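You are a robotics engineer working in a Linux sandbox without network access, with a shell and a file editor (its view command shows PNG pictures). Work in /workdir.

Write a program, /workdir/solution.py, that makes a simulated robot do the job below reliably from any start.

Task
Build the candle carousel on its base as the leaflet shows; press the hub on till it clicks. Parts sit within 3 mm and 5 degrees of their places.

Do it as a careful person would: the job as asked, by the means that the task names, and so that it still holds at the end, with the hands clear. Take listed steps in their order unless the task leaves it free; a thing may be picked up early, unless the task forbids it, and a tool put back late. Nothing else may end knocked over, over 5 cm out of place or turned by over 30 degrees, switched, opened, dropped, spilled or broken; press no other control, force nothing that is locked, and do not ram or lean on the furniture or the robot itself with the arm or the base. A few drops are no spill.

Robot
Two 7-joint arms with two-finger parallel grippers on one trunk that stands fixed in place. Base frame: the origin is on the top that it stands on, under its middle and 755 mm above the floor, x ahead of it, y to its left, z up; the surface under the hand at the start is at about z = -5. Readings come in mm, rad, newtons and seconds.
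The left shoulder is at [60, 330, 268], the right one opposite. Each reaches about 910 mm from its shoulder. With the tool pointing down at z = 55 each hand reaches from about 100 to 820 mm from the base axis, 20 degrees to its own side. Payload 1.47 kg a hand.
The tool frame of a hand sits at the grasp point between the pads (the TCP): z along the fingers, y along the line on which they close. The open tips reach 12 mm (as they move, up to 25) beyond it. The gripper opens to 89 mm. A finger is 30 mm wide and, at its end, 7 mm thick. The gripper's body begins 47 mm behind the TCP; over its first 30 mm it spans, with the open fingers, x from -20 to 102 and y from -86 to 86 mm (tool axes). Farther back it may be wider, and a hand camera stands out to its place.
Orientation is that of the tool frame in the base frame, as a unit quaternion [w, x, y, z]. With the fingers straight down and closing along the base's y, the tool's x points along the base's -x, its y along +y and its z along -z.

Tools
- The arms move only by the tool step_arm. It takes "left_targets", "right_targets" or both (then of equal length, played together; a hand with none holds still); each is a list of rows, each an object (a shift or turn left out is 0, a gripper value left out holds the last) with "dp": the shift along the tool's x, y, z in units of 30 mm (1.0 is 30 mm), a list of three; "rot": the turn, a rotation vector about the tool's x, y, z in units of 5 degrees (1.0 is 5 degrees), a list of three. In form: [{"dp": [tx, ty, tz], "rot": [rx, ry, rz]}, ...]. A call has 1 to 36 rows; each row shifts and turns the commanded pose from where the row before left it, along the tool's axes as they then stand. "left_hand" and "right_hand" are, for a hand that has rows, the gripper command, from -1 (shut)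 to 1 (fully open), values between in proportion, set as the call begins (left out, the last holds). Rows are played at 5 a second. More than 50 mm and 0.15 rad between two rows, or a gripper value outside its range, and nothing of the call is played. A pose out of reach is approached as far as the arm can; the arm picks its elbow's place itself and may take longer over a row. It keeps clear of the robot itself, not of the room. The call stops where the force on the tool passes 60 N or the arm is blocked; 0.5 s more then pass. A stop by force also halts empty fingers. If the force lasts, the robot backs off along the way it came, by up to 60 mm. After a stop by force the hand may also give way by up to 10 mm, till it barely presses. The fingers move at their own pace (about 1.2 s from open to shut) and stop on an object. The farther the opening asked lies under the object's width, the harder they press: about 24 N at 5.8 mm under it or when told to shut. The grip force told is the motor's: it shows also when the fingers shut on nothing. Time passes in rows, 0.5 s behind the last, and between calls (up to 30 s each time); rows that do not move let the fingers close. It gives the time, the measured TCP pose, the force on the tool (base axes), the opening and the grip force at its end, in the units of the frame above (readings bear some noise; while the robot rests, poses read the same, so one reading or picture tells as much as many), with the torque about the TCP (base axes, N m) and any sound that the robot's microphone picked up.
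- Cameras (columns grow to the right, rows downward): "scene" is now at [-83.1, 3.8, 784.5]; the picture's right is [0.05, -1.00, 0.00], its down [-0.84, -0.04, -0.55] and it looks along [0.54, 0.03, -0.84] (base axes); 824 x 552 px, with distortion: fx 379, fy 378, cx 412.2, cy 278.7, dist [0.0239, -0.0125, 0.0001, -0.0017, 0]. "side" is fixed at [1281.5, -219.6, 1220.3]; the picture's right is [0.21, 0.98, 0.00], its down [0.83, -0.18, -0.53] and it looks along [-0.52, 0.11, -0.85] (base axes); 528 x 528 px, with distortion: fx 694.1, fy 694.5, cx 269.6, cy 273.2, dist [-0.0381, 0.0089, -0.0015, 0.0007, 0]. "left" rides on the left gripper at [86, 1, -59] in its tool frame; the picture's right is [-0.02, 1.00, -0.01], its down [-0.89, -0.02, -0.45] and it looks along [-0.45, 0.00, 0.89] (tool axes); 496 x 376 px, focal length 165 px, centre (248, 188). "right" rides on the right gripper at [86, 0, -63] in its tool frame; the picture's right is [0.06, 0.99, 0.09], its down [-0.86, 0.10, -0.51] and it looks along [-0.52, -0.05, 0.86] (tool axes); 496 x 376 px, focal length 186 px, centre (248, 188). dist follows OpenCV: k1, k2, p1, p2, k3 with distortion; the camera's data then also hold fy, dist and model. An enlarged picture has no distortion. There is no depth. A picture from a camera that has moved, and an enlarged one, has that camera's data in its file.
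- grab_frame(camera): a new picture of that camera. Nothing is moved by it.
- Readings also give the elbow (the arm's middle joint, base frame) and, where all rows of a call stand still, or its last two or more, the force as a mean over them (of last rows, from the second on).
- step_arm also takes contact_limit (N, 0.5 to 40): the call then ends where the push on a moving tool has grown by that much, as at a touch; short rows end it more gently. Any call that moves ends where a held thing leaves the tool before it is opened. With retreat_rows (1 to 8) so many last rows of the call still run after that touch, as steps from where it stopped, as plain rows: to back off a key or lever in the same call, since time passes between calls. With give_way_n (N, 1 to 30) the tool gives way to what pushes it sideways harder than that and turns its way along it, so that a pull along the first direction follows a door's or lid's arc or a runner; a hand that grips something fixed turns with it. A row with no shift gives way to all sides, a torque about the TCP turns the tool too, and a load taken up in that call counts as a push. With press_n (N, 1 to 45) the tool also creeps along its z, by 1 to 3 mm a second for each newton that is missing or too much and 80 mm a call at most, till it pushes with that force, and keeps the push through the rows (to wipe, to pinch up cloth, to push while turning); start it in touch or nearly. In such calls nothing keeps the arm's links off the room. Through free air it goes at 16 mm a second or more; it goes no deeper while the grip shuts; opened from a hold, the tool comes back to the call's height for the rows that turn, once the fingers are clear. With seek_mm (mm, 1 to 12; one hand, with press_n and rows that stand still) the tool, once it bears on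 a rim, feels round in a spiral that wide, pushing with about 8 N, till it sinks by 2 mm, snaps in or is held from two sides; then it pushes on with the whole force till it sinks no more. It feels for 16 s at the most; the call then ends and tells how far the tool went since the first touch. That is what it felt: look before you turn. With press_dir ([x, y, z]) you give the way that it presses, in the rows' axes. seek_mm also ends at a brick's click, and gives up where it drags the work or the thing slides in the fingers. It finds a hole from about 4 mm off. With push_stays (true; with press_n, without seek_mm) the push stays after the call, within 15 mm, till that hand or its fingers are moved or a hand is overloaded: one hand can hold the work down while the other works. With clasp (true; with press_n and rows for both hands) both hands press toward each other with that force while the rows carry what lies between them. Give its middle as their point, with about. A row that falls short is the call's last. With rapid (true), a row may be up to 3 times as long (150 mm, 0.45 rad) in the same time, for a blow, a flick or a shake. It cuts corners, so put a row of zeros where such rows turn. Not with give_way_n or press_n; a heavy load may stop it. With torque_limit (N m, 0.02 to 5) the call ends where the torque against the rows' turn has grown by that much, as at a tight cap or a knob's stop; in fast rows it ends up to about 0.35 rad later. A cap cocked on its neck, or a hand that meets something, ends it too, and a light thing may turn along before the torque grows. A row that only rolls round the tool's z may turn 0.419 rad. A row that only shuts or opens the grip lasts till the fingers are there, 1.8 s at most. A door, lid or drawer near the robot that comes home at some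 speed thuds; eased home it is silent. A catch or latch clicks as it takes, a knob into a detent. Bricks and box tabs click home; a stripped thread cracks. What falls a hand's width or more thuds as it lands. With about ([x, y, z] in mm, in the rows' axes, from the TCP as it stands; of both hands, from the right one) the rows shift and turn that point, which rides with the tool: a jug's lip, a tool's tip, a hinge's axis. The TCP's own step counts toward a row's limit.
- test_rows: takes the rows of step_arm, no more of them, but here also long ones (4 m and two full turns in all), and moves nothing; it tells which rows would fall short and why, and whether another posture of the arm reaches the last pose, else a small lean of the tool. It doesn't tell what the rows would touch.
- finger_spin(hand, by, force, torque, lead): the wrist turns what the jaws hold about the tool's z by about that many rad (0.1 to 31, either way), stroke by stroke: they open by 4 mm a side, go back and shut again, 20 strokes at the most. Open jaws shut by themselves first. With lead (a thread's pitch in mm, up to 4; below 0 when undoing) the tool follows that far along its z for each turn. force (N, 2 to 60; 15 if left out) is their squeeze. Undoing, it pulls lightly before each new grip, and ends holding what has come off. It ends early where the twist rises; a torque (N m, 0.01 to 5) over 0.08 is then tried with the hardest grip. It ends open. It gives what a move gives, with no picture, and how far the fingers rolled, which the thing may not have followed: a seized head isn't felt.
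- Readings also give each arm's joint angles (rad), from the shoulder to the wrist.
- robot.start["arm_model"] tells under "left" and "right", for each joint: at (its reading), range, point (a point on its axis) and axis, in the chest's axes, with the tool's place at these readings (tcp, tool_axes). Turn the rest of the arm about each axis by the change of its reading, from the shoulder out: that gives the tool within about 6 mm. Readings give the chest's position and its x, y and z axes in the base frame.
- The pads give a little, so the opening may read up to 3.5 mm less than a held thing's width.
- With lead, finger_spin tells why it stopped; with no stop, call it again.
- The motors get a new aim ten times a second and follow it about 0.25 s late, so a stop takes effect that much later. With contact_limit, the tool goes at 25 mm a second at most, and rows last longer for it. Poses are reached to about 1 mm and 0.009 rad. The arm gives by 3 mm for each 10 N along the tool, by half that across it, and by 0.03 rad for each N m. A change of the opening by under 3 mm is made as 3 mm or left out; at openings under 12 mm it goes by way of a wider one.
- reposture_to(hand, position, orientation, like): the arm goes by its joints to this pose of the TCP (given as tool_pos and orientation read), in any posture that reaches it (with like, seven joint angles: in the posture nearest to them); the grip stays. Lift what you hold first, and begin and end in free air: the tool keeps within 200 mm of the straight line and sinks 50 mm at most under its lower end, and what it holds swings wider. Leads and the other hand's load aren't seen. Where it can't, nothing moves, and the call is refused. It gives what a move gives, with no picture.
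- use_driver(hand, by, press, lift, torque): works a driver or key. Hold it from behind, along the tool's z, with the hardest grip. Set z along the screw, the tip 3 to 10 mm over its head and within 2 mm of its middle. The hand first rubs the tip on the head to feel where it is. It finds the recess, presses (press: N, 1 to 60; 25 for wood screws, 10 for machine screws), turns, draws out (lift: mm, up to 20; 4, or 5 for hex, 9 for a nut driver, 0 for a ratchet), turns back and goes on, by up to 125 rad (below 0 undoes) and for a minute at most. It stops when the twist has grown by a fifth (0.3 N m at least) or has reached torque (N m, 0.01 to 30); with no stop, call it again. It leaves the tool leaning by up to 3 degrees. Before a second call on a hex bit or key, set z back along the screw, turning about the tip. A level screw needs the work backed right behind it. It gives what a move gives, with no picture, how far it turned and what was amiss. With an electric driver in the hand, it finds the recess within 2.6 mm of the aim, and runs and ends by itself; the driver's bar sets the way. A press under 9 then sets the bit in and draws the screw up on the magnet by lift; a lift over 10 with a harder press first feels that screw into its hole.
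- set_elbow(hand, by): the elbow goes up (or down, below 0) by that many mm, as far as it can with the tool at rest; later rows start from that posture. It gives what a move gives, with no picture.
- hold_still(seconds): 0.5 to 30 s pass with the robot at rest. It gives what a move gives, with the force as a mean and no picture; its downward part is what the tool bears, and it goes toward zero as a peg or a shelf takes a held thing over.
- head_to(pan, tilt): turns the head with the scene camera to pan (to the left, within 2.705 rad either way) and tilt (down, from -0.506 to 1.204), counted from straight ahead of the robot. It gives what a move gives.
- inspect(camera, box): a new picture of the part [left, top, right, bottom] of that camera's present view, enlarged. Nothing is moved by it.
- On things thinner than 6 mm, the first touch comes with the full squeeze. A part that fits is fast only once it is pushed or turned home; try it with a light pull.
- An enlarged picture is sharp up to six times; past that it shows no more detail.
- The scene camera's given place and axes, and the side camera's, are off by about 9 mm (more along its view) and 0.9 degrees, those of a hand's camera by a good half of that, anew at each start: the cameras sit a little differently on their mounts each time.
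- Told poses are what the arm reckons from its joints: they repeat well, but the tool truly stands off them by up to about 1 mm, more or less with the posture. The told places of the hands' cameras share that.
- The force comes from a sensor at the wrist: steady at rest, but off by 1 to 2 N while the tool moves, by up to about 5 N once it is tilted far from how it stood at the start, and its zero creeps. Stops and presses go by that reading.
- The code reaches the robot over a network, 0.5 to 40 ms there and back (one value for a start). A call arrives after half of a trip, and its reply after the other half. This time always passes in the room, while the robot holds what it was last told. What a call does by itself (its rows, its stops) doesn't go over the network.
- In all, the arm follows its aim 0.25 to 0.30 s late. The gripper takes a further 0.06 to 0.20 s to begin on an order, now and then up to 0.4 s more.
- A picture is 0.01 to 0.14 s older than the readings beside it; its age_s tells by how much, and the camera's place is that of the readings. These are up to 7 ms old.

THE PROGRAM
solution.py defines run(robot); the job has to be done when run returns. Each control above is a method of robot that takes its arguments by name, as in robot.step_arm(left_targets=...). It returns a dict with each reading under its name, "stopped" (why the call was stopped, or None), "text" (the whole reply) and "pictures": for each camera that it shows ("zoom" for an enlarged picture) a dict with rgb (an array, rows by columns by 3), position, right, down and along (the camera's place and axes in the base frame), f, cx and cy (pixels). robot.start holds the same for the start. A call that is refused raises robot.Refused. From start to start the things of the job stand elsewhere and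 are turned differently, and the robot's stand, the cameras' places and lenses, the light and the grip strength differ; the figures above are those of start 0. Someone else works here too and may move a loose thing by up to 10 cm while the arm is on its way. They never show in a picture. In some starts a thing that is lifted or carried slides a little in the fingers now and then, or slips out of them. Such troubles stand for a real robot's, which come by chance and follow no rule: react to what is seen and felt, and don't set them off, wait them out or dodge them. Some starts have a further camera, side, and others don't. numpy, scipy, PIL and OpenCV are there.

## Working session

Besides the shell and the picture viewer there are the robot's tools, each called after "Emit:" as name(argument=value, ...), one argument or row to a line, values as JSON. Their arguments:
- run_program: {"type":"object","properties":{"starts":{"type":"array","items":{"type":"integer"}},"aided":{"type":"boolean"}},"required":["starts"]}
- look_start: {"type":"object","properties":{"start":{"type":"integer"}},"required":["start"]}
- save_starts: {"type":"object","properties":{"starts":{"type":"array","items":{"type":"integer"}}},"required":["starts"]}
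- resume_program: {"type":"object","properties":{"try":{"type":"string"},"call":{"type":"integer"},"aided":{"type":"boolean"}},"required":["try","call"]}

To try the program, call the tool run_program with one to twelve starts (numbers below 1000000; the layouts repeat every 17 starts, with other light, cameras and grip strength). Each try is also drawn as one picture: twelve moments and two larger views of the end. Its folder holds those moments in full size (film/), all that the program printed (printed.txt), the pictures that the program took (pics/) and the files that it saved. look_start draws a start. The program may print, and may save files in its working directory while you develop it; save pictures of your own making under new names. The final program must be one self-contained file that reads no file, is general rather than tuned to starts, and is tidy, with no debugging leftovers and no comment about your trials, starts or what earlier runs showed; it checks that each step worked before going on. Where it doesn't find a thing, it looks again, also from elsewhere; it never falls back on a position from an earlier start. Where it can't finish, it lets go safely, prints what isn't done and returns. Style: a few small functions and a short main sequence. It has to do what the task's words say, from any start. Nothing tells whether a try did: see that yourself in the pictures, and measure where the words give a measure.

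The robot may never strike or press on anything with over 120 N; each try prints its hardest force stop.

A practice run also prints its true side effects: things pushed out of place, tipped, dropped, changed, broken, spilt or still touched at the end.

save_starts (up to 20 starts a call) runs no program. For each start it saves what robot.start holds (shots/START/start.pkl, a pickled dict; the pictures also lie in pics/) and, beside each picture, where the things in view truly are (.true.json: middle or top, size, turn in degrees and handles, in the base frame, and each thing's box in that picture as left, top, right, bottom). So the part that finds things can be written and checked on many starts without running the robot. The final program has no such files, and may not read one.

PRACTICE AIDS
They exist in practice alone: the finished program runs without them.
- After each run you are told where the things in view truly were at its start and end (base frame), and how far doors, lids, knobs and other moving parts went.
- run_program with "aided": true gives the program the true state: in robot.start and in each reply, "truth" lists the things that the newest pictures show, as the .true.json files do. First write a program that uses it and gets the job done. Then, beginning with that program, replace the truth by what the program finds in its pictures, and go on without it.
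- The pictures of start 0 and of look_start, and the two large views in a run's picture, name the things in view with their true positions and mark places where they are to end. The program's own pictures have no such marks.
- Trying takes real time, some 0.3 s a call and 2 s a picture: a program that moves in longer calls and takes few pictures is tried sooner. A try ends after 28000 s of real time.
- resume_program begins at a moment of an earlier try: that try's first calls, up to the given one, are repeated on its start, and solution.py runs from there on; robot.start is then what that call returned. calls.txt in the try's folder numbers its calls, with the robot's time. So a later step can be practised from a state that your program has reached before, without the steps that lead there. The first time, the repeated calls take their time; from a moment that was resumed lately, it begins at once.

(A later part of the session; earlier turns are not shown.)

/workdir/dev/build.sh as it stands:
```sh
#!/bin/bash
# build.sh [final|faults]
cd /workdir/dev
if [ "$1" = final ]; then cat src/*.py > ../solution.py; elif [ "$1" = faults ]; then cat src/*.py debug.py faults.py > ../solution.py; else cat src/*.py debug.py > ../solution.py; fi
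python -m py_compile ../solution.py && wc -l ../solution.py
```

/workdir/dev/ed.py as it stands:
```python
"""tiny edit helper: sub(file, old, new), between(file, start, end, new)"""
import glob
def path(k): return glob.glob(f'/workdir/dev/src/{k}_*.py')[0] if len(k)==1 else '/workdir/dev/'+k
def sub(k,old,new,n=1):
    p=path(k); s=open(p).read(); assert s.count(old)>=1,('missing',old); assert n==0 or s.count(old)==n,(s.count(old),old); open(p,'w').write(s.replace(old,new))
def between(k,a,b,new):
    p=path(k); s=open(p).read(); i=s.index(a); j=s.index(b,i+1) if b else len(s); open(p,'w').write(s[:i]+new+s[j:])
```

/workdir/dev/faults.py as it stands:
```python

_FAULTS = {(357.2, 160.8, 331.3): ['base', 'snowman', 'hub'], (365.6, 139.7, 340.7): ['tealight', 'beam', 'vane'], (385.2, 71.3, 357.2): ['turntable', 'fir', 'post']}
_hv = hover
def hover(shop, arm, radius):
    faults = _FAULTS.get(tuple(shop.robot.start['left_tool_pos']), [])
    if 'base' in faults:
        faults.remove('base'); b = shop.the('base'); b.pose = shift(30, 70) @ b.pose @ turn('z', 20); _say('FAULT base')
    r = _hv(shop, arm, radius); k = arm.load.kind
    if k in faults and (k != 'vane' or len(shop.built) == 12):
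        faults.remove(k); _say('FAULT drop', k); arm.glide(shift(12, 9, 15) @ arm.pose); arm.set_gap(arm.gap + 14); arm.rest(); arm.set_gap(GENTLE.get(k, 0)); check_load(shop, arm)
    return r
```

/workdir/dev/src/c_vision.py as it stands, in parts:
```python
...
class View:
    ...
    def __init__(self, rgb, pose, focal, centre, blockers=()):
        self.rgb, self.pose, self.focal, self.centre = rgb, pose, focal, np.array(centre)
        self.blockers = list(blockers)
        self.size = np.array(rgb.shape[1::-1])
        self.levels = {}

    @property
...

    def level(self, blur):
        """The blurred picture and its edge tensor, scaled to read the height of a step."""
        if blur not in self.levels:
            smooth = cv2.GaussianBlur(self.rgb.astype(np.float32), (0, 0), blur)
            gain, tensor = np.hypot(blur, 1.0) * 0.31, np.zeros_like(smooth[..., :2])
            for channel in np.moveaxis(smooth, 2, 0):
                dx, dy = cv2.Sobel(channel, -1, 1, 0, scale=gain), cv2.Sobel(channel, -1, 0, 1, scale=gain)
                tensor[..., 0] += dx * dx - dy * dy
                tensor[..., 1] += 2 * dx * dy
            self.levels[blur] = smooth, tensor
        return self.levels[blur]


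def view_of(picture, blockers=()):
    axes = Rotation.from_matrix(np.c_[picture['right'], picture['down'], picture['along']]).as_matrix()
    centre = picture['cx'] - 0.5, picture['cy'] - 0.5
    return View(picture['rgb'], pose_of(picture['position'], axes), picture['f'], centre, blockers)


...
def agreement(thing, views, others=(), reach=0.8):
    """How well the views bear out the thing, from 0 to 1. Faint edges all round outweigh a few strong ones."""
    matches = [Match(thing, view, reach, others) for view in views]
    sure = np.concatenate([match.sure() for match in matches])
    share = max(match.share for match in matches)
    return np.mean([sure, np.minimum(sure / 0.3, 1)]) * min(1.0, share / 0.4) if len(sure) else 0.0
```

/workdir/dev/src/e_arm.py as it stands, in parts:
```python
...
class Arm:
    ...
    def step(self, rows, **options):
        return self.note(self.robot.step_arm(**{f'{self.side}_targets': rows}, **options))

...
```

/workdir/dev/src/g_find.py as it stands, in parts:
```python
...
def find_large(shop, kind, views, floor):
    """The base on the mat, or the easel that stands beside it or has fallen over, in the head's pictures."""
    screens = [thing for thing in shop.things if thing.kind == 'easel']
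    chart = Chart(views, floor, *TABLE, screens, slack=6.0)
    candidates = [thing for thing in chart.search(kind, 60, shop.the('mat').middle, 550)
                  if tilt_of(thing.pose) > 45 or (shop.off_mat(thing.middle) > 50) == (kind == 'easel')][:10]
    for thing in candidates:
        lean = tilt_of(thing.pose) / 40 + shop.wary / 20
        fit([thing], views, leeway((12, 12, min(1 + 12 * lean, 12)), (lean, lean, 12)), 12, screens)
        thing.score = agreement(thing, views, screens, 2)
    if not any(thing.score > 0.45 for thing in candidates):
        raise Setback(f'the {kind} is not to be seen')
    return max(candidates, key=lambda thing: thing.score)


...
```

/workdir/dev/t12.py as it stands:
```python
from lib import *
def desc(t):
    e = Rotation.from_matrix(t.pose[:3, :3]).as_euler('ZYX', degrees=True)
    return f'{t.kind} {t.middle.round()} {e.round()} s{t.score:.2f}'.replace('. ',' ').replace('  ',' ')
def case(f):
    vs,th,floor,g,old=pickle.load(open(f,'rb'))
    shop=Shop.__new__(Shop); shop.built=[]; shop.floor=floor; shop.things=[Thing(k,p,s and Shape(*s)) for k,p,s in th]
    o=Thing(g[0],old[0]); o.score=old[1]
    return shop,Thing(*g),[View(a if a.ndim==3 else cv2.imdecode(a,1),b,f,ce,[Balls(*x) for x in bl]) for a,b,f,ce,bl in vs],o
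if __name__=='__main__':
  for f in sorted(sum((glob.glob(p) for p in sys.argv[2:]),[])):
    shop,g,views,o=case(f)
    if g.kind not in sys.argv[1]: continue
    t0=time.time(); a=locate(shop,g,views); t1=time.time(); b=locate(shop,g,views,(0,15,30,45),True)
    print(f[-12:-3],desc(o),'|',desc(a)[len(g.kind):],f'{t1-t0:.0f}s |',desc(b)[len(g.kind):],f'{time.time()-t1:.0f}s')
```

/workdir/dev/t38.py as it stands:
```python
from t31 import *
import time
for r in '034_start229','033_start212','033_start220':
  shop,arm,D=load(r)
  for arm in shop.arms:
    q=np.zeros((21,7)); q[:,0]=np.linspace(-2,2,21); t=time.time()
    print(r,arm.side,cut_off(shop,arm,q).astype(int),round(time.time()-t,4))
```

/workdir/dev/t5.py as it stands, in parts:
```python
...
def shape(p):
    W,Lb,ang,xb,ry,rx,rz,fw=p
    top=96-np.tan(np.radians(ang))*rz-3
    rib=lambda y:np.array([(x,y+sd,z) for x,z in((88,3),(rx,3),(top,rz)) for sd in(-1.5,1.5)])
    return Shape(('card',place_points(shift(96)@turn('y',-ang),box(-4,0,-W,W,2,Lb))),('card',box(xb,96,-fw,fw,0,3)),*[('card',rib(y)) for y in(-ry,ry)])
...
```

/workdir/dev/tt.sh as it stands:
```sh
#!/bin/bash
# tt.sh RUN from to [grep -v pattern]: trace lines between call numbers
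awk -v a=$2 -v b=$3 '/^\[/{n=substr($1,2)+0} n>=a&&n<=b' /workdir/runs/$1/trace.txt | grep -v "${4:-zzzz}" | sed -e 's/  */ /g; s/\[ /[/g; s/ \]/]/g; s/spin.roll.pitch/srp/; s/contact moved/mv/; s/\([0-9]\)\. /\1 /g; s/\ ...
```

```bash
cd /workdir/dev; cat replay.py; cat debug.py; ls ../runs/036_start229/pics | head; cat t25.py
```

```text
"""replay.py RUN [stop_call]: runs the current code against the recorded replies; leaves shop in G['SHOP']"""
import sys,os,glob,pickle,cv2,numpy as np
os.environ['REPLAY']='1'
class Stop(BaseException): pass
def records(run):
    if os.path.exists(f'/workdir/runs/{run}/log.pkl'): return pickle.load(open(f'/workdir/runs/{run}/log.pkl','rb'))
    L=[]
    for p in sorted(glob.glob(f'/workdir/runs/{run}/log*.pk')):
        with open(p,'rb') as f:
            while f.peek(1): L.append(pickle.load(f))
    return L[0],L[1:]
def decode(rep):
    return dict(rep,pictures={c:dict(p,rgb=cv2.imdecode(p['rgb'],1)) for c,p in rep['pictures'].items()})
class Fake:
    class Refused(Exception): pass
    def __init__(s,run,stop): s.start,s.log=records(run); s.i=0; s.n=0; s.stop=stop
    def __getattr__(s,n):
        def call(**k):
            if s.i>=len(s.log) or s.n>=s.stop: raise Stop('end')
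            name,kw,rep=s.log[s.i]
            if name!=n: raise Stop(f'diverged at {s.n}: {n} vs recorded {name}')
            s.i+=1
            if isinstance(rep,tuple): raise s.Refused(*rep)
            s.n+=1; return decode(rep)
        return call
def replay(run,stop=99999,old=True,hook=None,quiet=False):
    os.makedirs('/workdir/runs/replay',exist_ok=True); os.chdir('/workdir/runs/replay')
    os.system('rm -f *.jpg')
    G={}
    if old: src=open(f'/workdir/runs/{run}/solution.py').read()
    else: src=''.join(open(f).read() for f in sorted(glob.glob('/workdir/dev/src/*.py')))+open('/workdir/dev/debug.py').read()
    if quiet: os.environ['NOPIC']='1'; G['print']=lambda *a,**k:None
    exec(compile(src,'solution','exec'),G)
    S=G['Shop']
    def Shop(r): G['SHOP']=S(r); return G['SHOP']
    G['Shop']=Shop
    if hook: hook(G)
    try: G['_run'](G['_Spy'](Fake(run,stop)))
    except Stop as e: print('STOP',e)
    return G
if __name__=='__main__': replay(sys.argv[1],int(sys.argv[2]) if len(sys.argv)>2 else 99999,len(sys.argv)<4)


# ======== DEV ONLY ========
import pickle as _pk, time as _tm, traceback as _tb, sys as _sys, os as _os
np.set_printoptions(precision=2, suppress=True, linewidth=200)
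_LOG, _T0, _N, _STATE = [], _tm.time(), [0], {}
def _say(*a): print(f'[{_N[0]}]', *a, flush=True)
def _keep(x):
    if not _os.environ.get('REPLAY'):
        with open(f'log{_N[0] // 100:02d}.pk', 'ab') as f: _pk.dump(x, f)
class _Spy:
    def __init__(s, r): s._r = r; s.start = r.start; s.Refused = r.Refused
    def __getattr__(s, n):
        def call(**k):
            try: rep = getattr(s._r, n)(**k)
            except s.Refused as e:
                _keep((n, k, e.args)); _say('REFUSED', n, str(e)[:200]); raise
            _N[0] += 1
            small = dict(rep); small['pictures'] = {c: dict(p, rgb=cv2.imencode('.png', p['rgb'])[1]) for c, p in (rep.get('pictures') or {}).items()}
            _keep((n, k, small))
            if 't' in rep: _STATE['last'] = rep
            extra = [l for l in rep.get('text', '').split('\n') if l.startswith(('heard', 'stopped')) and 'as much as was asked' not in l]
            if extra: _say('   !', n, ' | '.join(extra)[:260])
            return rep
        return call
def _draw(view, things, others):
    im = view.rgb[:, :, ::-1].copy()
    for t in things:
        if (t.middle - view.eye) @ view.pose[:3, 2] < 5: continue
        m = Match(t, view, 0.8, others)
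        if not len(m.points): continue
        for u, v in zip(view.project(m.points), m.pull(np.zeros(len(m.points)))[1]):
            x, y = u.round().astype(int); im[y:y + 1, x:x + 1] = (255, 255, 0) if v > .4 else (255, 0, 255)
    return cv2.resize(im, (int(im.shape[1] * 376 / im.shape[0]), 376), interpolation=cv2.INTER_AREA)
def _pic(name, views, things, others):
    if _os.environ.get('NOPIC'): return
    cv2.imwrite(f'd{_N[0]:04d}_{name}.jpg', np.hstack([_draw(v, things, others) for v in views]), [1, 93])
def _desc(t):
    e = Rotation.from_matrix(t.pose[:3, :3]).as_euler('ZYX', degrees=True)
    return f'{t.kind} {t.middle.round(1)} ypr{e.round(1)} s{t.score:.2f}'
def _tw(p): return f'{p[:3,3].round(2)} {np.degrees(rotation_vector(p)).round(2)}'
def _after(name):
    def deco(g):
        f = globals()[name]
        def w(*a, **k):
            t = _tm.process_time(); r = f(*a, **k); _STATE['dt'] = _tm.process_time() - t; g(r, *a, **k); return r
        globals()[name] = w
    return deco
@_after('calibrate')
def _(r, shop, arm, *a): _say('calibrated', arm.side, _tw(arm.camera.mount), _desc(shop.the('base')))
@_after('take_stock')
def _(r, shop, views):
    _say('head', _tw(shop.head.mount), 'tiles', len(views), 'stock', ' '.join(f'{t.kind[:4]}{t.score:.2f}' for t in shop.things[3:]))
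    v = from_above(views, shop.floor, *TABLE, 1.0); im = v.rgb[:, :, ::-1].copy()
    for t in shop.things:
        for u in v.project(Match(t, v, 1, shop.things).points): cv2.circle(im, u.round().astype(int).tolist(), 1, (255, 0, 255), -1)
    cv2.imwrite(f'd{_N[0]:04d}_stock.jpg', np.rot90(im))
@_after('study')
def _(r, shop, guess):
    _say('study', _desc(guess), '->', _desc(r[0]) if r[0] else None, f"{_STATE['dt']:.1f}s"); _pic('study_' + guess.kind, r[1], shop.things + ([] if r[0] else [guess]), shop.things)
def _views(views): return [(cv2.imencode('.png', v.rgb)[1], v.pose, v.focal, v.centre, [(b.centres, b.radii) for b in v.blockers]) for v in views]
def _things(shop): return [(t.kind, t.pose, t.shape.pieces if t.kind == 'mat' else None) for t in shop.things]
@_after('locate')
def _(r, shop, guess, views, *a, **k):
    if a or k: _say('  anyhow', _desc(r))
    elif not _os.environ.get('REPLAY'): _pk.dump((_views(views), _things(shop), shop.floor, (guess.kind, guess.pose), (r.pose, r.score)), open(f'case{_N[0]:04d}.pk', 'wb'))
@_after('plan_direct')
def _(r, shop, part, *a):
    if _STATE.get('pn') == _N[0]: return
    _STATE['pn'] = _N[0]
    if not r.arm: return _say('plan none', {k.side: len(v) for k, v in a[0].items()})
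    e = Rotation.from_matrix((turn('y', 180) @ r.grip.pose)[:3, :3]).as_euler('ZXY', degrees=True)
    _say(f'plan {r.cost:.1f} {r.arm.side} at{r.grip.point} spin/roll/pitch{e.round()} early{r.grip.early:.1f} lean{180 - tilt_of(r.tool):.0f}', f"{_STATE['dt']:.1f}s")
@_after('take_hold')
def _(r, shop, part, plan, *a): _say('held', _desc(part), 'gap', plan.arm.gap, 'off', (plan.arm.pose - plan.tool)[:3, 3].round(1), 'q', plan.arm.joints)
_fc = follow_carousel
def follow_carousel(shop, views, *a, **k):
    b = shop.the('base').pose; an = rotor_angle(shop) if shop.built else 0
    try: _fc(shop, views, *a, **k)
    except Astray: _pic('astray', views[:3], [shop.the('base'), *shop.built], shop.things); raise
    d = inv(b) @ shop.the('base').pose; dp = (shop.the("base").pose - b)[:3, 3]; da = rotor_angle(shop) - an if shop.built else 0
    if norm(dp) > 1.5 or abs(heading(d[:, 0])) > 1 or abs(da) > 2: _say(f'  carousel moved {dp.round(2)} {heading(d[:, 0]):.2f}', f'rotor {an:.1f}->{an + da:.1f}')
_fh = find_in_hand
def find_in_hand(shop, arm, views):
    b = inv(arm.hold); r = _fh(shop, arm, views); c = inv(arm.hold)
    _say(f'  in hand s{r:.2f}', [round(float(agreement(arm.load, [v], shop.things)), 2) for v in views], 'contact moved', (place_points(c, arm.grip.point) - place_points(b, arm.grip.point)).round(2), 'rot', np.degrees(rotation_vector(c @ inv(b))).round(1), 'lean', round(180 - tilt_of(arm.pose)), 'q', arm.joints)
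    _pic('hover_' + arm.load.kind, views, [arm.load, shop.the('base'), *shop.built], shop.things); return r
_li = lower_into
def lower_into(shop, arm, seat, nudges):
    g = arm.glide; goal = seat @ arm.hold
    def glide(t, pace=20.0, **k):
        s = g(t, pace, **k)
        if pace < 2: _say('    down', k['contact_limit'], 'stop' if s else 'free', (arm.pose - goal)[:3, 3].round(2), 'F', np.array(_STATE['last'][arm.side + '_force']))
        return s
    arm.glide = glide
    try: return _li(shop, arm, seat, nudges)
    finally: del arm.glide
_mf = misfit
def misfit(part, pose):
    m = _mf(part, pose)
    if .6 < m < 5: _say(f'  misfit {part.kind} {m:.2f}', (part.middle - part.copy(pose).middle).round(1), f'tilt {tilt_of(part.pose):.1f}')
    return m
_cf = confirm
def confirm(shop, part, views):
    r = _cf(shop, part, views)
    if not r or len(views) == 2: _say('confirm', part.kind, r, [round(float(agreement(part, [v], shop.things)), 2) for v in views]); _pic('confirm_' + part.kind, views, [part], shop.things)
    return r
@_after('plan_detour')
def _(r, shop, part, *a): _say('detour', round(r.cost, 1), r.arm.side, r.grip.point, f'lean{180 - tilt_of(r.tool):.0f}', f"{_STATE['dt']:.1f}s")
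@_after('find_blocker')
def _(r, shop, part): _say('blocker', r and _desc(r))
@_after('turn_rotor')
def _(r, shop, by): _say('turned rotor', round(by), '->', round(rotor_angle(shop), 1))
_print = print
def print(*a, **k):
    if str(a[0]).startswith('Setback'): _STATE['sb'] = _STATE.get('sb', 0) + 1
    _STATE['out'] = _STATE.get('out') or open(_os.devnull if _os.environ.get('REPLAY') else 'trace.txt', 'w'); _STATE['out'].write(' '.join(map(str, a)) + '\n'); _STATE['out'].flush()
    if _os.environ.get('REPLAY') or not str(a[0]).startswith('[') or 'END' in str(a[1]) or 'Traceback' in str(a[1]): _print(*a, **k)
_run = run
def run(robot):
    spy = _Spy(robot); _keep(dict(robot.start))
    try: _run(spy)
    except Exception: _say(_tb.format_exc()[-1500:])
    finally:
        _say(f'END setbacks {_STATE.get("sb", 0)} real {_tm.time() - _T0:.0f}s cpu {_tm.process_time():.0f}s sim {_STATE["last"]["t"]}')
000_left.json
000_left.png
000_right.json
000_right.png
000_scene.json
000_scene.png
000_side.json
000_side.png
007_zoom.json
007_zoom.png
from t12 import *
from replay import decode
for d in sorted(sum((glob.glob('../runs/'+p) for p in sys.argv[1:]),[])):
    if not glob.glob(d+'/log00.pk') or d.endswith('030_start17'): continue
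    with open(d+'/log00.pk','rb') as f:
        class R: Refused=Exception
        r0=R(); r0.start=pickle.load(f); shop=Shop(r0); V=[]
        while (r:=pickle.load(f))[0]!='inspect': last=r
        for a in shop.arms: a.note(last[2])
        c=Camera('scene',decode(r[2])['pictures']['zoom'])
        while (r:=pickle.load(f))[0]=='inspect': v=view_of(decode(r[2])['pictures']['zoom'],[a.balls() for a in shop.arms]); v.rgb=c.balanced(v.rgb); V.append(v)
    shop.things=[find_mat([c.whole],7.)]
    e=find_large(shop,'easel',[c.whole,*V],-5.); shop.things.append(e)
    print(d[8:],desc(find_large(shop,'base',V,7.)),desc(e))
```

```bash
cd /workdir/dev; python - <<'EOF'
from ed import *
sub('c','''        self.size = np.array(rgb.shape[1::-1])
        self.levels = {}
''','''        self.size = np.array(rgb.shape[1::-1])
''')
between('c','    def level(self, blur):','def view_of(','''    @functools.lru_cache(maxsize=10)
    def level(self, blur):
        """The blurred picture and its edge tensor, scaled to read the height of a step."""
        smooth = cv2.GaussianBlur(self.rgb.astype(np.float32), (0, 0), blur)
        gain, tensor = np.hypot(blur, 1.0) * 0.31, np.zeros_like(smooth[..., :2])
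        for channel in np.moveaxis(smooth, 2, 0):
            dx, dy = cv2.Sobel(channel, -1, 1, 0, scale=gain), cv2.Sobel(channel, -1, 0, 1, scale=gain)
            tensor[..., 0] += dx * dx - dy * dy
            tensor[..., 1] += 2 * dx * dy
        return smooth, tensor


''')
EOF
sed -n 84,104p src/c_vision.py; grep -n 'levels' src/*.py; python t38.py 036_start185 250; python -m cProfile -o prof.out t38.py 036_start185 14 >/dev/null; python -c "
import pstats; pstats.Stats('prof.out').sort_stats('cumtime').print_stats(22)" | tail -26 | cut -c1-130
```

```text
        return self.pose[:3, 3]

    def project(self, points):
        seen = (points - self.eye) @ self.pose[:3, :3]
        return self.centre + self.focal * seen[..., :2] / np.maximum(seen[..., 2:], 1)

    def shows(self, points, border=3):
        pixels = self.project(points)
        return ((pixels > border) & (pixels < self.size - 1 - border)).all(-1)

    @functools.lru_cache(maxsize=10)
    def level(self, blur):
        """The blurred picture and its edge tensor, scaled to read the height of a step."""
        smooth = cv2.GaussianBlur(self.rgb.astype(np.float32), (0, 0), blur)
        gain, tensor = np.hypot(blur, 1.0) * 0.31, np.zeros_like(smooth[..., :2])
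        for channel in np.moveaxis(smooth, 2, 0):
            dx, dy = cv2.Sobel(channel, -1, 1, 0, scale=gain), cv2.Sobel(channel, -1, 0, 1, scale=gain)
            tensor[..., 0] += dx * dx - dy * dy
            tensor[..., 1] += 2 * dx * dy
        return smooth, tensor

src/g_find.py:167:    levels = np.arange(shop.floor - MAT_THICKNESS, max(shop.floor + 46, middle[2]), 14)
src/g_find.py:168:    for view, level in itertools.product(views, levels if anyhow else [shop.floor_at(middle)]):
0 reposture_to peak 94 now 94 cpu 0.6
6 inspect peak 116 now 103 cpu 0.6
7 inspect peak 121 now 101 cpu 0.6
8 inspect peak 122 now 102 cpu 0.7
9 inspect peak 123 now 103 cpu 0.7
10 inspect peak 125 now 104 cpu 0.7
11 inspect peak 126 now 106 cpu 0.7
12 inspect peak 127 now 107 cpu 0.7
13 reposture_to peak 442 now 442 cpu 45.0
32 reposture_to peak 443 now 443 cpu 49.6
68 reposture_to peak 449 now 449 cpu 93.0
78 reposture_to peak 450 now 450 cpu 96.2
end 450 133.628542156

   ncalls  tottime  percall  cumtime  percall filename:lineno(function)
    378/1    0.002    0.000   38.804   38.804 {built-in method builtins.exec}
        1    0.001    0.001   38.804   38.804 t38.py:1(<module>)
        1    0.000    0.000   38.372   38.372 solution:2050(run)
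        1    0.000    0.000   38.357   38.357 solution:1359(survey)
        1    0.000    0.000   38.356   38.356 solution:1344(take_bearings)
        1    0.000    0.000   32.986   32.986 solution:1133(take_stock)
        3    0.006    0.002   32.986   10.995 solution:1120(spot_parts)
       16    0.174    0.011   27.184    1.699 solution:593(search)
    81944    3.753    0.000   26.630    0.000 solution:577(scores)
    82305    0.210    0.000   14.744    0.000 {built-in method builtins.sum}
   222417    7.382    0.000   14.494    0.000 solution:589(<genexpr>)
     2480    0.130    0.000    6.176    0.002 solution:443(__init__)
      196    0.126    0.001    6.063    0.031 solution:499(fit)
     5131    0.387    0.000    6.041    0.001 solution:182(outline)
        1    0.000    0.000    5.240    5.240 solution:1333(find_bench)
        2    0.001    0.001    5.108    2.554 solution:1095(find_large)
    11000    2.830    0.000    4.921    0.000 solution:173(crossed)
   142412    4.726    0.000    4.726    0.000 {method 'take' of 'numpy.ndarray' objects}
        3    0.000    0.000    3.689    1.230 solution:658(pick_out)
        9    0.872    0.097    3.648    0.405 solution:419(from_above)
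28568/18535    0.017    0.000    3.464    0.000 {built-in method builtins.sorted}
      176    0.000    0.000    3.449    0.020 solution:667(<lambda>)
```

```bash
cd /workdir/dev; python - <<'EOF'
from ed import *
sub('c','''        self.size = np.array(rgb.shape[1::-1])
''','''        self.size = np.array(rgb.shape[1::-1])
        self.levels = {}
''')
between('c','    @functools.lru_cache(maxsize=10)','def view_of(','''    def level(self, blur):
        """The blurred picture and its edge tensor, scaled to read the height of a step."""
        if blur not in self.levels:
            smooth = cv2.GaussianBlur(self.rgb.astype(np.float32), (0, 0), blur)
            gain, tensor = np.hypot(blur, 1.0) * 0.31, np.zeros_like(smooth[..., :2])
            for channel in np.moveaxis(smooth, 2, 0):
                dx, dy = cv2.Sobel(channel, -1, 1, 0, scale=gain), cv2.Sobel(channel, -1, 0, 1, scale=gain)
                tensor[..., 0] += dx * dx - dy * dy
                tensor[..., 1] += 2 * dx * dy
            self.levels[blur] = smooth, tensor
        return self.levels[blur]


''')
sub('g','''        thing.score = agreement(thing, views, screens, 2)
''','''        thing.score = agreement(thing, views, screens, 2)
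        for view in views:
            view.levels.clear()
''')
EOF
python t38.py 036_start185 250
```

```text
0 reposture_to peak 94 now 94 cpu 0.5
6 inspect peak 116 now 103 cpu 0.6
7 inspect peak 117 now 97 cpu 0.6
8 inspect peak 119 now 98 cpu 0.6
9 inspect peak 120 now 100 cpu 0.6
10 inspect peak 121 now 101 cpu 0.7
11 inspect peak 123 now 102 cpu 0.7
12 inspect peak 124 now 103 cpu 0.7
13 reposture_to peak 266 now 164 cpu 42.4
68 reposture_to peak 281 now 191 cpu 88.1
end 281 129.368394395
```

```bash
cd /workdir/dev; ./build.sh
```

```text
2187 ../solution.py
```

Emit:
run_program(
  starts=[306,307,308,309,310,314,315,319],
)

```text
start 306: the program ran to its end; ended at 1090 s after 765 calls; force stops 0; side effects: none; picture: runs/037_start306/film.png
truly, at the start (base frame, mm): carousel base middle [454.0, -78.0, 31.0], turned -59.0 degrees; carousel turntable middle [232.0, 214.0, 75.0], turned -160.0 degrees; carousel fir middle [386.0, 57.0, 48.0], turned 120.0 degrees; carousel snowman middle [351.0, 118.0, 43.0], turned 120.0 degrees; tealight middle [442.0, 150.0, 18.0], turned -94.0 degrees; carousel post middle [325.0, 22.0, 73.0], turned 120.0 degrees; tealight middle [374.0, 234.0, 18.0], turned 17.0 degrees; carousel post middle [290.0, 83.0, 73.0], turned 120.0 degrees; carousel beam middle [486.0, 179.0, 20.0], turned -60.0 degrees; carousel vane middle [683.0, -195.0, 25.0], turned -60.0 degrees; carousel vane middle [605.0, -240.0, 25.0], turned -60.0 degrees; carousel vane middle [495.0, -276.0, 13.0], turned -15.0 degrees; carousel vane middle [787.0, -267.0, 10.0], turned 122.0 degrees; carousel vane middle [677.0, -366.0, 25.0], turned -60.0 degrees; carousel vane middle [600.0, -411.0, 25.0], turned -60.0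 degrees; vane hub middle [400.0, 341.0, 32.0], turned -91.0 degrees
truly, at the end (base frame, mm): carousel base middle [455.0, -78.0, 31.0], turned -59.0 degrees; carousel turntable middle [455.0, -78.0, 107.0], turned 122.0 degrees; carousel fir middle [474.0, -107.0, 77.0], turned 74.0 degrees; carousel snowman middle [437.0, -49.0, 72.0], turned -89.0 degrees; tealight middle [518.0, -40.0, 36.0], turned -86.0 degrees; carousel post middle [419.0, -18.0, 87.0], turned 70.0 degrees; tealight middle [391.0, -117.0, 36.0], turned -112.0 degrees; carousel post middle [491.0, -138.0, 87.0], turned 13.0 degrees; carousel beam middle [455.0, -78.0, 143.0], turned -59.0 degrees; carousel vane middle [418.0, -16.0, 177.0], turned 121.0 degrees; carousel vane middle [493.0, -139.0, 177.0], turned -59.0 degrees; carousel vane middle [490.0, -15.0, 177.0], turned 61.0 degrees; carousel vane middle [527.0, -76.0, 177.0], turned 1.0 degrees; carousel vane middle [383.0, -80.0, 177.0], turned -179.0 degrees; carousel vane middle [421.0, -141.0, 177.0], turned -119.0 degrees; vane hub middle [455.0, -78.0, 185.0], turned 61.0 degrees
The carousel is built.
[765] END setbacks 0 real 1413s cpu 219s sim 1089.5

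start 307: the program ran to its end; ended at 1065 s after 781 calls; force stops 0; side effects: none; picture: runs/037_start307/film.png
truly, at the start (base frame, mm): carousel base middle [513.0, -173.0, 36.0], turned 81.0 degrees; carousel turntable middle [522.0, 174.0, 80.0], turned -180.0 degrees; carousel fir middle [542.0, -24.0, 48.0], turned 101.0 degrees; carousel snowman middle [502.0, 51.0, 43.0], turned -129.0 degrees; tealight middle [602.0, -1.0, 22.0], turned 107.0 degrees; carousel post middle [451.0, 10.0, 77.0], turned -43.0 degrees; tealight middle [618.0, 109.0, 22.0], turned -147.0 degrees; carousel post middle [461.0, 79.0, 77.0], turned 82.0 degrees; carousel beam middle [668.0, 40.0, 25.0], turned -101.0 degrees; carousel vane middle [595.0, -383.0, 29.0], turned -98.0 degrees; carousel vane middle [506.0, -370.0, 29.0], turned -98.0 degrees; carousel vane middle [417.0, -356.0, 29.0], turned -98.0 degrees; carousel vane middle [574.0, -526.0, 29.0], turned -98.0 degrees; carousel vane middle [485.0, -513.0, 29.0], turned -98.0 degrees; carousel vane middle [396.0, -500.0, 29.0], turned -98.0 degrees; vane hub middle [702.0, 238.0, 37.0], turned 161.0 degrees
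truly, at the end (base frame, mm): carousel base middle [513.0, -173.0, 36.0], turned 81.0 degrees; carousel turntable middle [513.0, -173.0, 112.0], turned 80.0 degrees; carousel fir middle [508.0, -206.0, 81.0], turned 32.0 degrees; carousel snowman middle [519.0, -139.0, 76.0], turned -24.0 degrees; tealight middle [440.0, -161.0, 40.0], turned -71.0 degrees; carousel post middle [524.0, -103.0, 92.0], turned 144.0 degrees; tealight middle [586.0, -184.0, 40.0], turned 26.0 degrees; carousel post middle [502.0, -242.0, 92.0], turned 162.0 degrees; carousel beam middle [514.0, -172.0, 148.0], turned -99.0 degrees; carousel vane middle [502.0, -244.0, 181.0], turned -99.0 degrees; carousel vane middle [525.0, -101.0, 181.0], turned 81.0 degrees; carousel vane middle [569.0, -218.0, 181.0], turned -39.0 degrees; carousel vane middle [446.0, -198.0, 181.0], turned -159.0 degrees; carousel vane middle [458.0, -127.0, 181.0], turned 141.0 degrees; carousel vane middle [581.0, -147.0, 181.0], turned 21.0 degrees; vane hub middle [513.0, -173.0, 189.0], turned -159.0 degrees
The carousel is built.
[781] END setbacks 0 real 1338s cpu 177s sim 1064.8

start 308: the program ran to its end; ended at 1176 s after 833 calls; force stops 0; side effects: none; picture: runs/037_start308/film.png
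truly, at the start (base frame, mm): carousel base middle [502.0, -71.0, 33.0], turned -168.0 degrees; carousel turntable middle [435.0, 336.0, 77.0], turned -69.0 degrees; carousel fir middle [704.0, -76.0, 45.0], turned -145.0 degrees; carousel snowman middle [671.0, 32.0, 40.0], turned 131.0 degrees; tealight middle [570.0, 168.0, 19.0], turned 177.0 degrees; carousel post middle [422.0, 71.0, 74.0], turned 82.0 degrees; tealight middle [396.0, 182.0, 19.0], turned -98.0 degrees; carousel post middle [408.0, 140.0, 74.0], turned 28.0 degrees; carousel beam middle [611.0, 187.0, 22.0], turned 116.0 degrees; carousel vane middle [728.0, -213.0, 17.0], turned 124.0 degrees; carousel vane middle [606.0, -265.0, 26.0], turned -78.0 degrees; carousel vane middle [464.0, -313.0, 10.0], turned -79.0 degrees; carousel vane middle [724.0, -388.0, 26.0], turned -78.0 degrees; carousel vane middle [636.0, -407.0, 26.0], turned -78.0 degrees; carousel vane middle [548.0, -426.0, 26.0], turned -78.0 degrees; vane hub middle [584.0, 354.0, 34.0], turned -178.0 degrees
truly, at the end (base frame, mm): carousel base middle [502.0, -71.0, 33.0], turned -168.0 degrees; carousel turntable middle [502.0, -72.0, 109.0], turned 11.0 degrees; carousel fir middle [469.0, -78.0, 78.0], turned -106.0 degrees; carousel snowman middle [535.0, -65.0, 73.0], turned 37.0 degrees; tealight middle [517.0, -144.0, 37.0], turned 89.0 degrees; carousel post middle [434.0, -86.0, 89.0], turned -104.0 degrees; tealight middle [487.0, 1.0, 37.0], turned -82.0 degrees; carousel post middle [571.0, -57.0, 89.0], turned -52.0 degrees; carousel beam middle [502.0, -71.0, 145.0], turned -168.0 degrees; carousel vane middle [432.0, -87.0, 179.0], turned -168.0 degrees; carousel vane middle [573.0, -57.0, 179.0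], turned 12.0 degrees; carousel vane middle [454.0, -18.0, 179.0], turned 132.0 degrees; carousel vane middle [480.0, -140.0, 179.0], turned -108.0 degrees; carousel vane middle [525.0, -3.0, 179.0], turned 72.0 degrees; carousel vane middle [550.0, -125.0, 179.0], turned -48.0 degrees; vane hub middle [502.0, -72.0, 186.0], turned 72.0 degrees
Setback: stopped (left hand): the held thing left the tool; the commanded pose is now the measured one.
Setback: the turntable has slipped out of the fingers.
Setback: stopped (left hand): the held thing left the tool; the commanded pose is now the measured one.
Setback: the turntable has slipped out of the fingers.
The carousel is built.
[833] END setbacks 4 real 1514s cpu 218s sim 1176.5

start 309: the program ran to its end; ended at 1127 s after 825 calls; force stops 0; side effects: none; picture: runs/037_start309/film.png
truly, at the start (base frame, mm): carousel base middle [463.0, -73.0, 27.0], turned 131.0 degrees; carousel turntable middle [205.0, 141.0, 71.0], turned -133.0 degrees; carousel fir middle [338.0, 44.0, 44.0], turned -160.0 degrees; carousel snowman middle [364.0, 97.0, 15.0], turned 89.0 degrees; tealight middle [367.0, 127.0, 14.0], turned 177.0 degrees; carousel post middle [276.0, -28.0, 65.0], turned 109.0 degrees; tealight middle [331.0, 169.0, 14.0], turned -50.0 degrees; carousel post middle [231.0, 77.0, 65.0], turned 32.0 degrees; carousel beam middle [431.0, 184.0, 16.0], turned -59.0 degrees; carousel vane middle [673.0, -154.0, 20.0], turned -50.0 degrees; carousel vane middle [604.0, -211.0, 20.0], turned -50.0 degrees; carousel vane middle [535.0, -269.0, 20.0], turned -50.0 degrees; carousel vane middle [766.0, -265.0, 20.0], turned -50.0 degrees; carousel vane middle [697.0, -323.0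, 20.0], turned -50.0 degrees; carousel vane middle [628.0, -380.0, 20.0], turned -50.0 degrees; vane hub middle [309.0, 338.0, 28.0], turned 119.0 degrees
truly, at the end (base frame, mm): carousel base middle [464.0, -74.0, 27.0], turned 131.0 degrees; carousel turntable middle [465.0, -73.0, 103.0], turned 129.0 degrees; carousel fir middle [486.0, -100.0, 73.0], turned 171.0 degrees; carousel snowman middle [443.0, -47.0, 68.0], turned 10.0 degrees; tealight middle [520.0, -26.0, 31.0], turned -81.0 degrees; carousel post middle [511.0, -126.0, 83.0], turned -73.0 degrees; tealight middle [409.0, -122.0, 31.0], turned -149.0 degrees; carousel post middle [419.0, -21.0, 83.0], turned 44.0 degrees; carousel beam middle [465.0, -73.0, 139.0], turned -49.0 degrees; carousel vane middle [491.0, -6.0, 173.0], turned 69.0 degrees; carousel vane middle [420.0, -17.0, 173.0], turned 129.0 degrees; carousel vane middle [439.0, -140.0, 173.0], turned -111.0 degrees; carousel vane middle [536.0, -62.0, 173.0], turned 9.0 degrees; carousel vane middle [510.0, -130.0, 173.0], turned -51.0 degrees; carousel vane middle [394.0, -84.0, 173.0], turned -171.0 degrees; vane hub middle [465.0, -73.0, 180.0], turned -171.0 degrees
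The carousel is built.
[825] END setbacks 0 real 1434s cpu 196s sim 1126.7

start 310: the program ran to its end; ended at 1274 s after 875 calls; force stops 0; side effects: none; picture: runs/037_start310/film.png
truly, at the start (base frame, mm): carousel base middle [515.0, -101.0, 35.0], turned 88.0 degrees; carousel turntable middle [351.0, 272.0, 79.0], turned -148.0 degrees; carousel fir middle [436.0, 49.0, 48.0], turned 8.0 degrees; carousel snowman middle [533.0, 97.0, 23.0], turned 120.0 degrees; tealight middle [675.0, -32.0, 18.0], turned 131.0 degrees; carousel post middle [395.0, 61.0, 77.0], turned 58.0 degrees; tealight middle [439.0, 214.0, 22.0], turned 3.0 degrees; carousel post middle [382.0, 129.0, 77.0], turned 100.0 degrees; carousel beam middle [600.0, 154.0, 24.0], turned 100.0 degrees; carousel vane middle [712.0, -204.0, 12.0], turned 100.0 degrees; carousel vane middle [569.0, -281.0, 28.0], turned -80.0 degrees; carousel vane middle [480.0, -297.0, 28.0], turned -80.0 degrees; carousel vane middle [704.0, -420.0, 16.0], turned 154.0 degrees; carousel vane middle [595.0, -424.0, 28.0], turned -80.0 degrees; carousel vane middle [506.0, -440.0, 28.0], turned -80.0 degrees; vane hub middle [512.0, 331.0, 36.0], turned 123.0 degrees
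truly, at the end (base frame, mm): carousel base middle [515.0, -101.0, 35.0], turned 88.0 degrees; carousel turntable middle [515.0, -101.0, 111.0], turned -91.0 degrees; carousel fir middle [516.0, -67.0, 81.0], turned 108.0 degrees; carousel snowman middle [514.0, -135.0, 76.0], turned -78.0 degrees; tealight middle [441.0, -99.0, 39.0], turned 117.0 degrees; carousel post middle [518.0, -32.0, 91.0], turned 91.0 degrees; tealight middle [589.0, -104.0, 39.0], turned -22.0 degrees; carousel post middle [512.0, -171.0, 91.0], turned -49.0 degrees; carousel beam middle [516.0, -101.0, 147.0], turned 88.0 degrees; carousel vane middle [579.0, -67.0, 181.0], turned 28.0 degrees; carousel vane middle [512.0, -173.0, 181.0], turned -92.0 degrees; carousel vane middle [518.0, -29.0, 181.0], turned 88.0 degrees; carousel vane middle [452.0, -135.0, 181.0], turned -152.0 degrees; carousel vane middle [576.0, -139.0, 181.0], turned -32.0 degrees; carousel vane middle [454.0, -63.0, 181.0], turned 148.0 degrees; vane hub middle [515.0, -101.0, 188.0], turned 88.0 degrees
Setback: stopped (left hand): the held thing left the tool; the commanded pose is now the measured one.
Setback: the hub has slipped out of the fingers.
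The carousel is built.
[875] END setbacks 2 real 1647s cpu 293s sim 1274.2

start 314: the program ran to its end; ended at 1120 s after 805 calls; force stops 0; side effects: none; picture: runs/037_start314/film.png
truly, at the start (base frame, mm): carousel base middle [464.0, -225.0, 27.0], turned 64.0 degrees; carousel turntable middle [479.0, 188.0, 71.0], turned -44.0 degrees; carousel fir middle [475.0, -85.0, 39.0], turned -25.0 degrees; carousel snowman middle [471.0, 2.0, 39.0], turned -178.0 degrees; tealight middle [535.0, -96.0, 14.0], turned -50.0 degrees; carousel post middle [385.0, -48.0, 68.0], turned -45.0 degrees; tealight middle [568.0, 20.0, 14.0], turned 135.0 degrees; carousel post middle [403.0, 20.0, 68.0], turned 75.0 degrees; carousel beam middle [610.0, -51.0, 16.0], turned 75.0 degrees; carousel vane middle [550.0, -424.0, 5.0], turned 79.0 degrees; carousel vane middle [397.0, -431.0, 20.0], turned -105.0 degrees; carousel vane middle [310.0, -408.0, 20.0], turned -105.0 degrees; carousel vane middle [447.0, -594.0, 20.0], turned -105.0 degrees; carousel vane middle [360.0, -571.0, 20.0], turned -105.0 degrees; carousel vane middle [273.0, -548.0, 20.0], turned -105.0 degrees; vane hub middle [591.0, 115.0, 28.0], turned -153.0 degrees
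truly, at the end (base frame, mm): carousel base middle [464.0, -225.0, 27.0], turned 64.0 degrees; carousel turntable middle [464.0, -225.0, 103.0], turned 60.0 degrees; carousel fir middle [447.0, -254.0, 72.0], turned 112.0 degrees; carousel snowman middle [480.0, -196.0, 67.0], turned -131.0 degrees; tealight middle [398.0, -192.0, 31.0], turned 72.0 degrees; carousel post middle [495.0, -162.0, 83.0], turned -77.0 degrees; tealight middle [530.0, -258.0, 31.0], turned 150.0 degrees; carousel post middle [432.0, -288.0, 83.0], turned -73.0 degrees; carousel beam middle [464.0, -225.0, 139.0], turned 64.0 degrees; carousel vane middle [536.0, -224.0, 173.0], turned 1.0 degrees; carousel vane middle [428.0, -163.0, 173.0], turned 121.0 degrees; carousel vane middle [499.0, -162.0, 173.0], turned 61.0 degrees; carousel vane middle [501.0, -287.0, 173.0], turned -59.0 degrees; carousel vane middle [429.0, -288.0, 173.0], turned -119.0 degrees; carousel vane middle [392.0, -226.0, 173.0], turned -179.0 degrees; vane hub middle [464.0, -225.0, 180.0], turned 61.0 degrees
The carousel is built.
[805] END setbacks 0 real 1410s cpu 199s sim 1119.6

start 315: the program ran to its end; ended at 1188 s after 876 calls; force stops 0; side effects: none; picture: runs/037_start315/film.png
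truly, at the start (base frame, mm): carousel base middle [381.0, -40.0, 32.0], turned 47.0 degrees; carousel turntable middle [84.0, 128.0, 76.0], turned 156.0 degrees; carousel fir middle [589.0, 3.0, 45.0], turned 2.0 degrees; carousel snowman middle [440.0, 152.0, 40.0], turned 172.0 degrees; tealight middle [493.0, 77.0, 19.0], turned 39.0 degrees; carousel post middle [244.0, -14.0, 70.0], turned -24.0 degrees; tealight middle [250.0, 179.0, 19.0], turned -36.0 degrees; carousel post middle [177.0, 52.0, 74.0], turned 161.0 degrees; carousel beam middle [315.0, 208.0, 21.0], turned -31.0 degrees; carousel vane middle [637.0, -87.0, 25.0], turned -41.0 degrees; carousel vane middle [578.0, -155.0, 25.0], turned -41.0 degrees; carousel vane middle [518.0, -222.0, 25.0], turned -41.0 degrees; carousel vane middle [746.0, -183.0, 25.0], turned -41.0 degrees; carousel vane middle [687.0, -251.0, 25.0], turned -41.0 degrees; carousel vane middle [627.0, -318.0, 25.0], turned -41.0 degrees; vane hub middle [245.0, 319.0, 33.0], turned 32.0 degrees
truly, at the end (base frame, mm): carousel base middle [429.0, -66.0, 32.0], turned 46.0 degrees; carousel turntable middle [429.0, -66.0, 108.0], turned -134.0 degrees; carousel fir middle [453.0, -41.0, 78.0], turned 170.0 degrees; carousel snowman middle [406.0, -90.0, 73.0], turned 61.0 degrees; tealight middle [483.0, -117.0, 36.0], turned 70.0 degrees; carousel post middle [478.0, -16.0, 88.0], turned -138.0 degrees; tealight middle [376.0, -14.0, 36.0], turned -138.0 degrees; carousel post middle [380.0, -116.0, 88.0], turned 90.0 degrees; carousel beam middle [430.0, -65.0, 144.0], turned -134.0 degrees; carousel vane middle [379.0, -117.0, 178.0], turned -135.0 degrees; carousel vane middle [410.0, 4.0, 178.0], turned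 105.0 degrees; carousel vane middle [499.0, -83.0, 178.0], turned -15.0 degrees; carousel vane middle [480.0, -14.0, 178.0], turned 45.0 degrees; carousel vane middle [448.0, -135.0, 178.0], turned -75.0 degrees; carousel vane middle [360.0, -48.0, 178.0], turned 165.0 degrees; vane hub middle [429.0, -66.0, 185.0], turned 45.0 degrees
Setback: the right camera does not show the base where it should be.
The carousel is built.
[876] END setbacks 1 real 1523s cpu 204s sim 1187.7

start 319: the program ran to its end; ended at 350 s after 189 calls; force stops 0; side effects: none; picture: runs/037_start319/film.png
truly, at the start (base frame, mm): carousel base middle [544.0, -364.0, 32.0], turned 85.0 degrees; carousel turntable middle [495.0, 41.0, 76.0], turned -141.0 degrees; carousel fir middle [481.0, -85.0, 20.0], turned 169.0 degrees; carousel snowman middle [604.0, -198.0, 40.0], turned 149.0 degrees; tealight middle [598.0, -130.0, 19.0], turned -36.0 degrees; carousel post middle [443.0, -146.0, 74.0], turned 81.0 degrees; tealight middle [625.0, -26.0, 19.0], turned -50.0 degrees; carousel post middle [454.0, -77.0, 74.0], turned -134.0 degrees; carousel beam middle [671.0, -132.0, 21.0], turned -111.0 degrees; carousel vane middle [582.0, -540.0, 25.0], turned -99.0 degrees; carousel vane middle [493.0, -526.0, 25.0], turned -99.0 degrees; carousel vane middle [404.0, -511.0, 25.0], turned -99.0 degrees; carousel vane middle [559.0, -683.0, 25.0], turned -99.0 degrees; carousel vane middle [470.0, -669.0, 25.0], turned -99.0 degrees; carousel vane middle [381.0, -654.0, 25.0], turned -99.0 degrees; vane hub middle [703.0, 36.0, 33.0], turned -162.0 degrees
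truly, at the end (base frame, mm): carousel base middle [544.0, -364.0, 32.0], turned 85.0 degrees; carousel turntable middle [588.0, -325.0, 51.0], turned 168.0 degrees; carousel fir middle [481.0, -85.0, 20.0], turned 169.0 degrees; carousel snowman middle [630.0, -169.0, 20.0], turned 147.0 degrees; tealight middle [598.0, -129.0, 19.0], turned -35.0 degrees; carousel post middle [443.0, -146.0, 74.0], turned 81.0 degrees; tealight middle [625.0, -26.0, 19.0], turned -50.0 degrees; carousel post middle [454.0, -77.0, 74.0], turned -134.0 degrees; carousel beam middle [671.0, -132.0, 21.0], turned -110.0 degrees; carousel vane middle [582.0, -540.0, 25.0], turned -99.0 degrees; carousel vane middle [493.0, -526.0, 25.0], turned -99.0 degrees; carousel vane middle [404.0, -511.0, 25.0], turned -99.0 degrees; carousel vane middle [559.0, -683.0, 25.0], turned -99.0 degrees; carousel vane middle [470.0, -669.0, 25.0], turned -99.0 degrees; carousel vane middle [381.0, -654.0, 25.0], turned -99.0 degrees; vane hub middle [703.0, 36.0, 33.0], turned -162.0 degrees
Setback: the turntable has slipped out of the fingers.
Setback: no grip suits the turntable as it lies.
Setback: no grip suits the turntable as it lies.
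Setback: no grip suits the turntable as it lies.
Setback: no grip suits the turntable as it lies.
Setback: no grip suits the turntable as it lies.
Setback: no grip suits the turntable as it lies.
Setback: no grip suits the turntable as it lies.
Setback: no grip suits the turntable as it lies.
Setback: no grip suits the turntable as it lies.
Setback: no grip suits the turntable as it lies.
Setback: no grip suits the turntable as it lies.
Stopped: too many setbacks. Not built in: turntable, snowman, fir, tealight, tealight, post, post, beam, hub, vane, vane, vane, vane, vane, vane.
[189] END setbacks 12 real 553s cpu 157s sim 349.7
```

```bash
cd /workdir/dev; ./tt.sh 037_start319 60 135 | cut -c1-230; ls ../runs/037_start319/*.jpg | head -20
```

```text
[68] calibrated left [-0.32 0.85 1.31] [-0.07 -0.21 -0] base [544.3 -365 35.3] ypr[84.9 -0 0] s0.00
[73] head [-9.69 19.19 -6.3] [0.02 -0.41 0.08] tiles 4 stock hub0.88 post0.88 turn0.86 post0.86 vane0.83 vane0.83 vane0.83 vane0.81 snow0.78 teal0.78 vane0.78 teal0.77 vane0.74 beam0.83 fir0
[79] study turntable [495.3 43.2 73.8] ypr[-3.7 -0.8 -0.2] s0.86 -> turntable [495.9 42.1 75.4] ypr[-140.6 0.1 -0] s0.86 2.2s
[79] plan 4.7 right at[0 0 81] srp[-0 0 -0] early0.0 lean0 0.2s
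[90] held turntable [494.9 41.2 76.2] ypr[-140.6 -0 0] s0.86 gap 18.1 off [-1 -0.3 1] q [0.69 0.47 0.02 1.76 -0.01 0.91 0.03]
[92] ! step_arm stopped in row 1 (right hand): the held thing left the tool; the commanded pose is now the measured one
Setback: the turntable has slipped out of the fingers.
[112] anyhow turntable [473.9 -67.9 61.8] ypr[32.9 -0.5 -0.4] s0.25
[112] study turntable [494 40.9 75.5] ypr[-140.6 -0.1 -0] s0.86 -> None 12.6s
[127] anyhow turntable [587.8 -325.6 50.5] ypr[-0.2 32.9 98.9] s0.74
[127] study turntable [603.8 -331.2 34.7] ypr[74.1 81.2 169.6] s0.64 -> turntable [587.8 -325.6 50.5] ypr[-0.2 32.9 98.9] s0.74 11.7s
Setback: no grip suits the turntable as it lies.
[133] study turntable [587.8 -325.6 50.5] ypr[-0.2 32.9 98.9] s0.74 -> turntable [587.8 -325.4 50.3] ypr[-15.4 -54.3 102.8] s0.70 2.6s
Setback: no grip suits the turntable as it lies.
../runs/037_start319/d0011_stock.jpg
../runs/037_start319/d0073_stock.jpg
../runs/037_start319/d0079_study_turntable.jpg
../runs/037_start319/d0112_study_turntable.jpg
../runs/037_start319/d0127_study_turntable.jpg
../runs/037_start319/d0133_study_turntable.jpg
../runs/037_start319/d0139_study_turntable.jpg
../runs/037_start319/d0145_study_turntable.jpg
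../runs/037_start319/d0151_study_turntable.jpg
../runs/037_start319/d0157_study_turntable.jpg
../runs/037_start319/d0163_study_turntable.jpg
../runs/037_start319/d0169_study_turntable.jpg
../runs/037_start319/d0175_study_turntable.jpg
../runs/037_start319/d0181_study_turntable.jpg
../runs/037_start319/d0187_study_turntable.jpg
```

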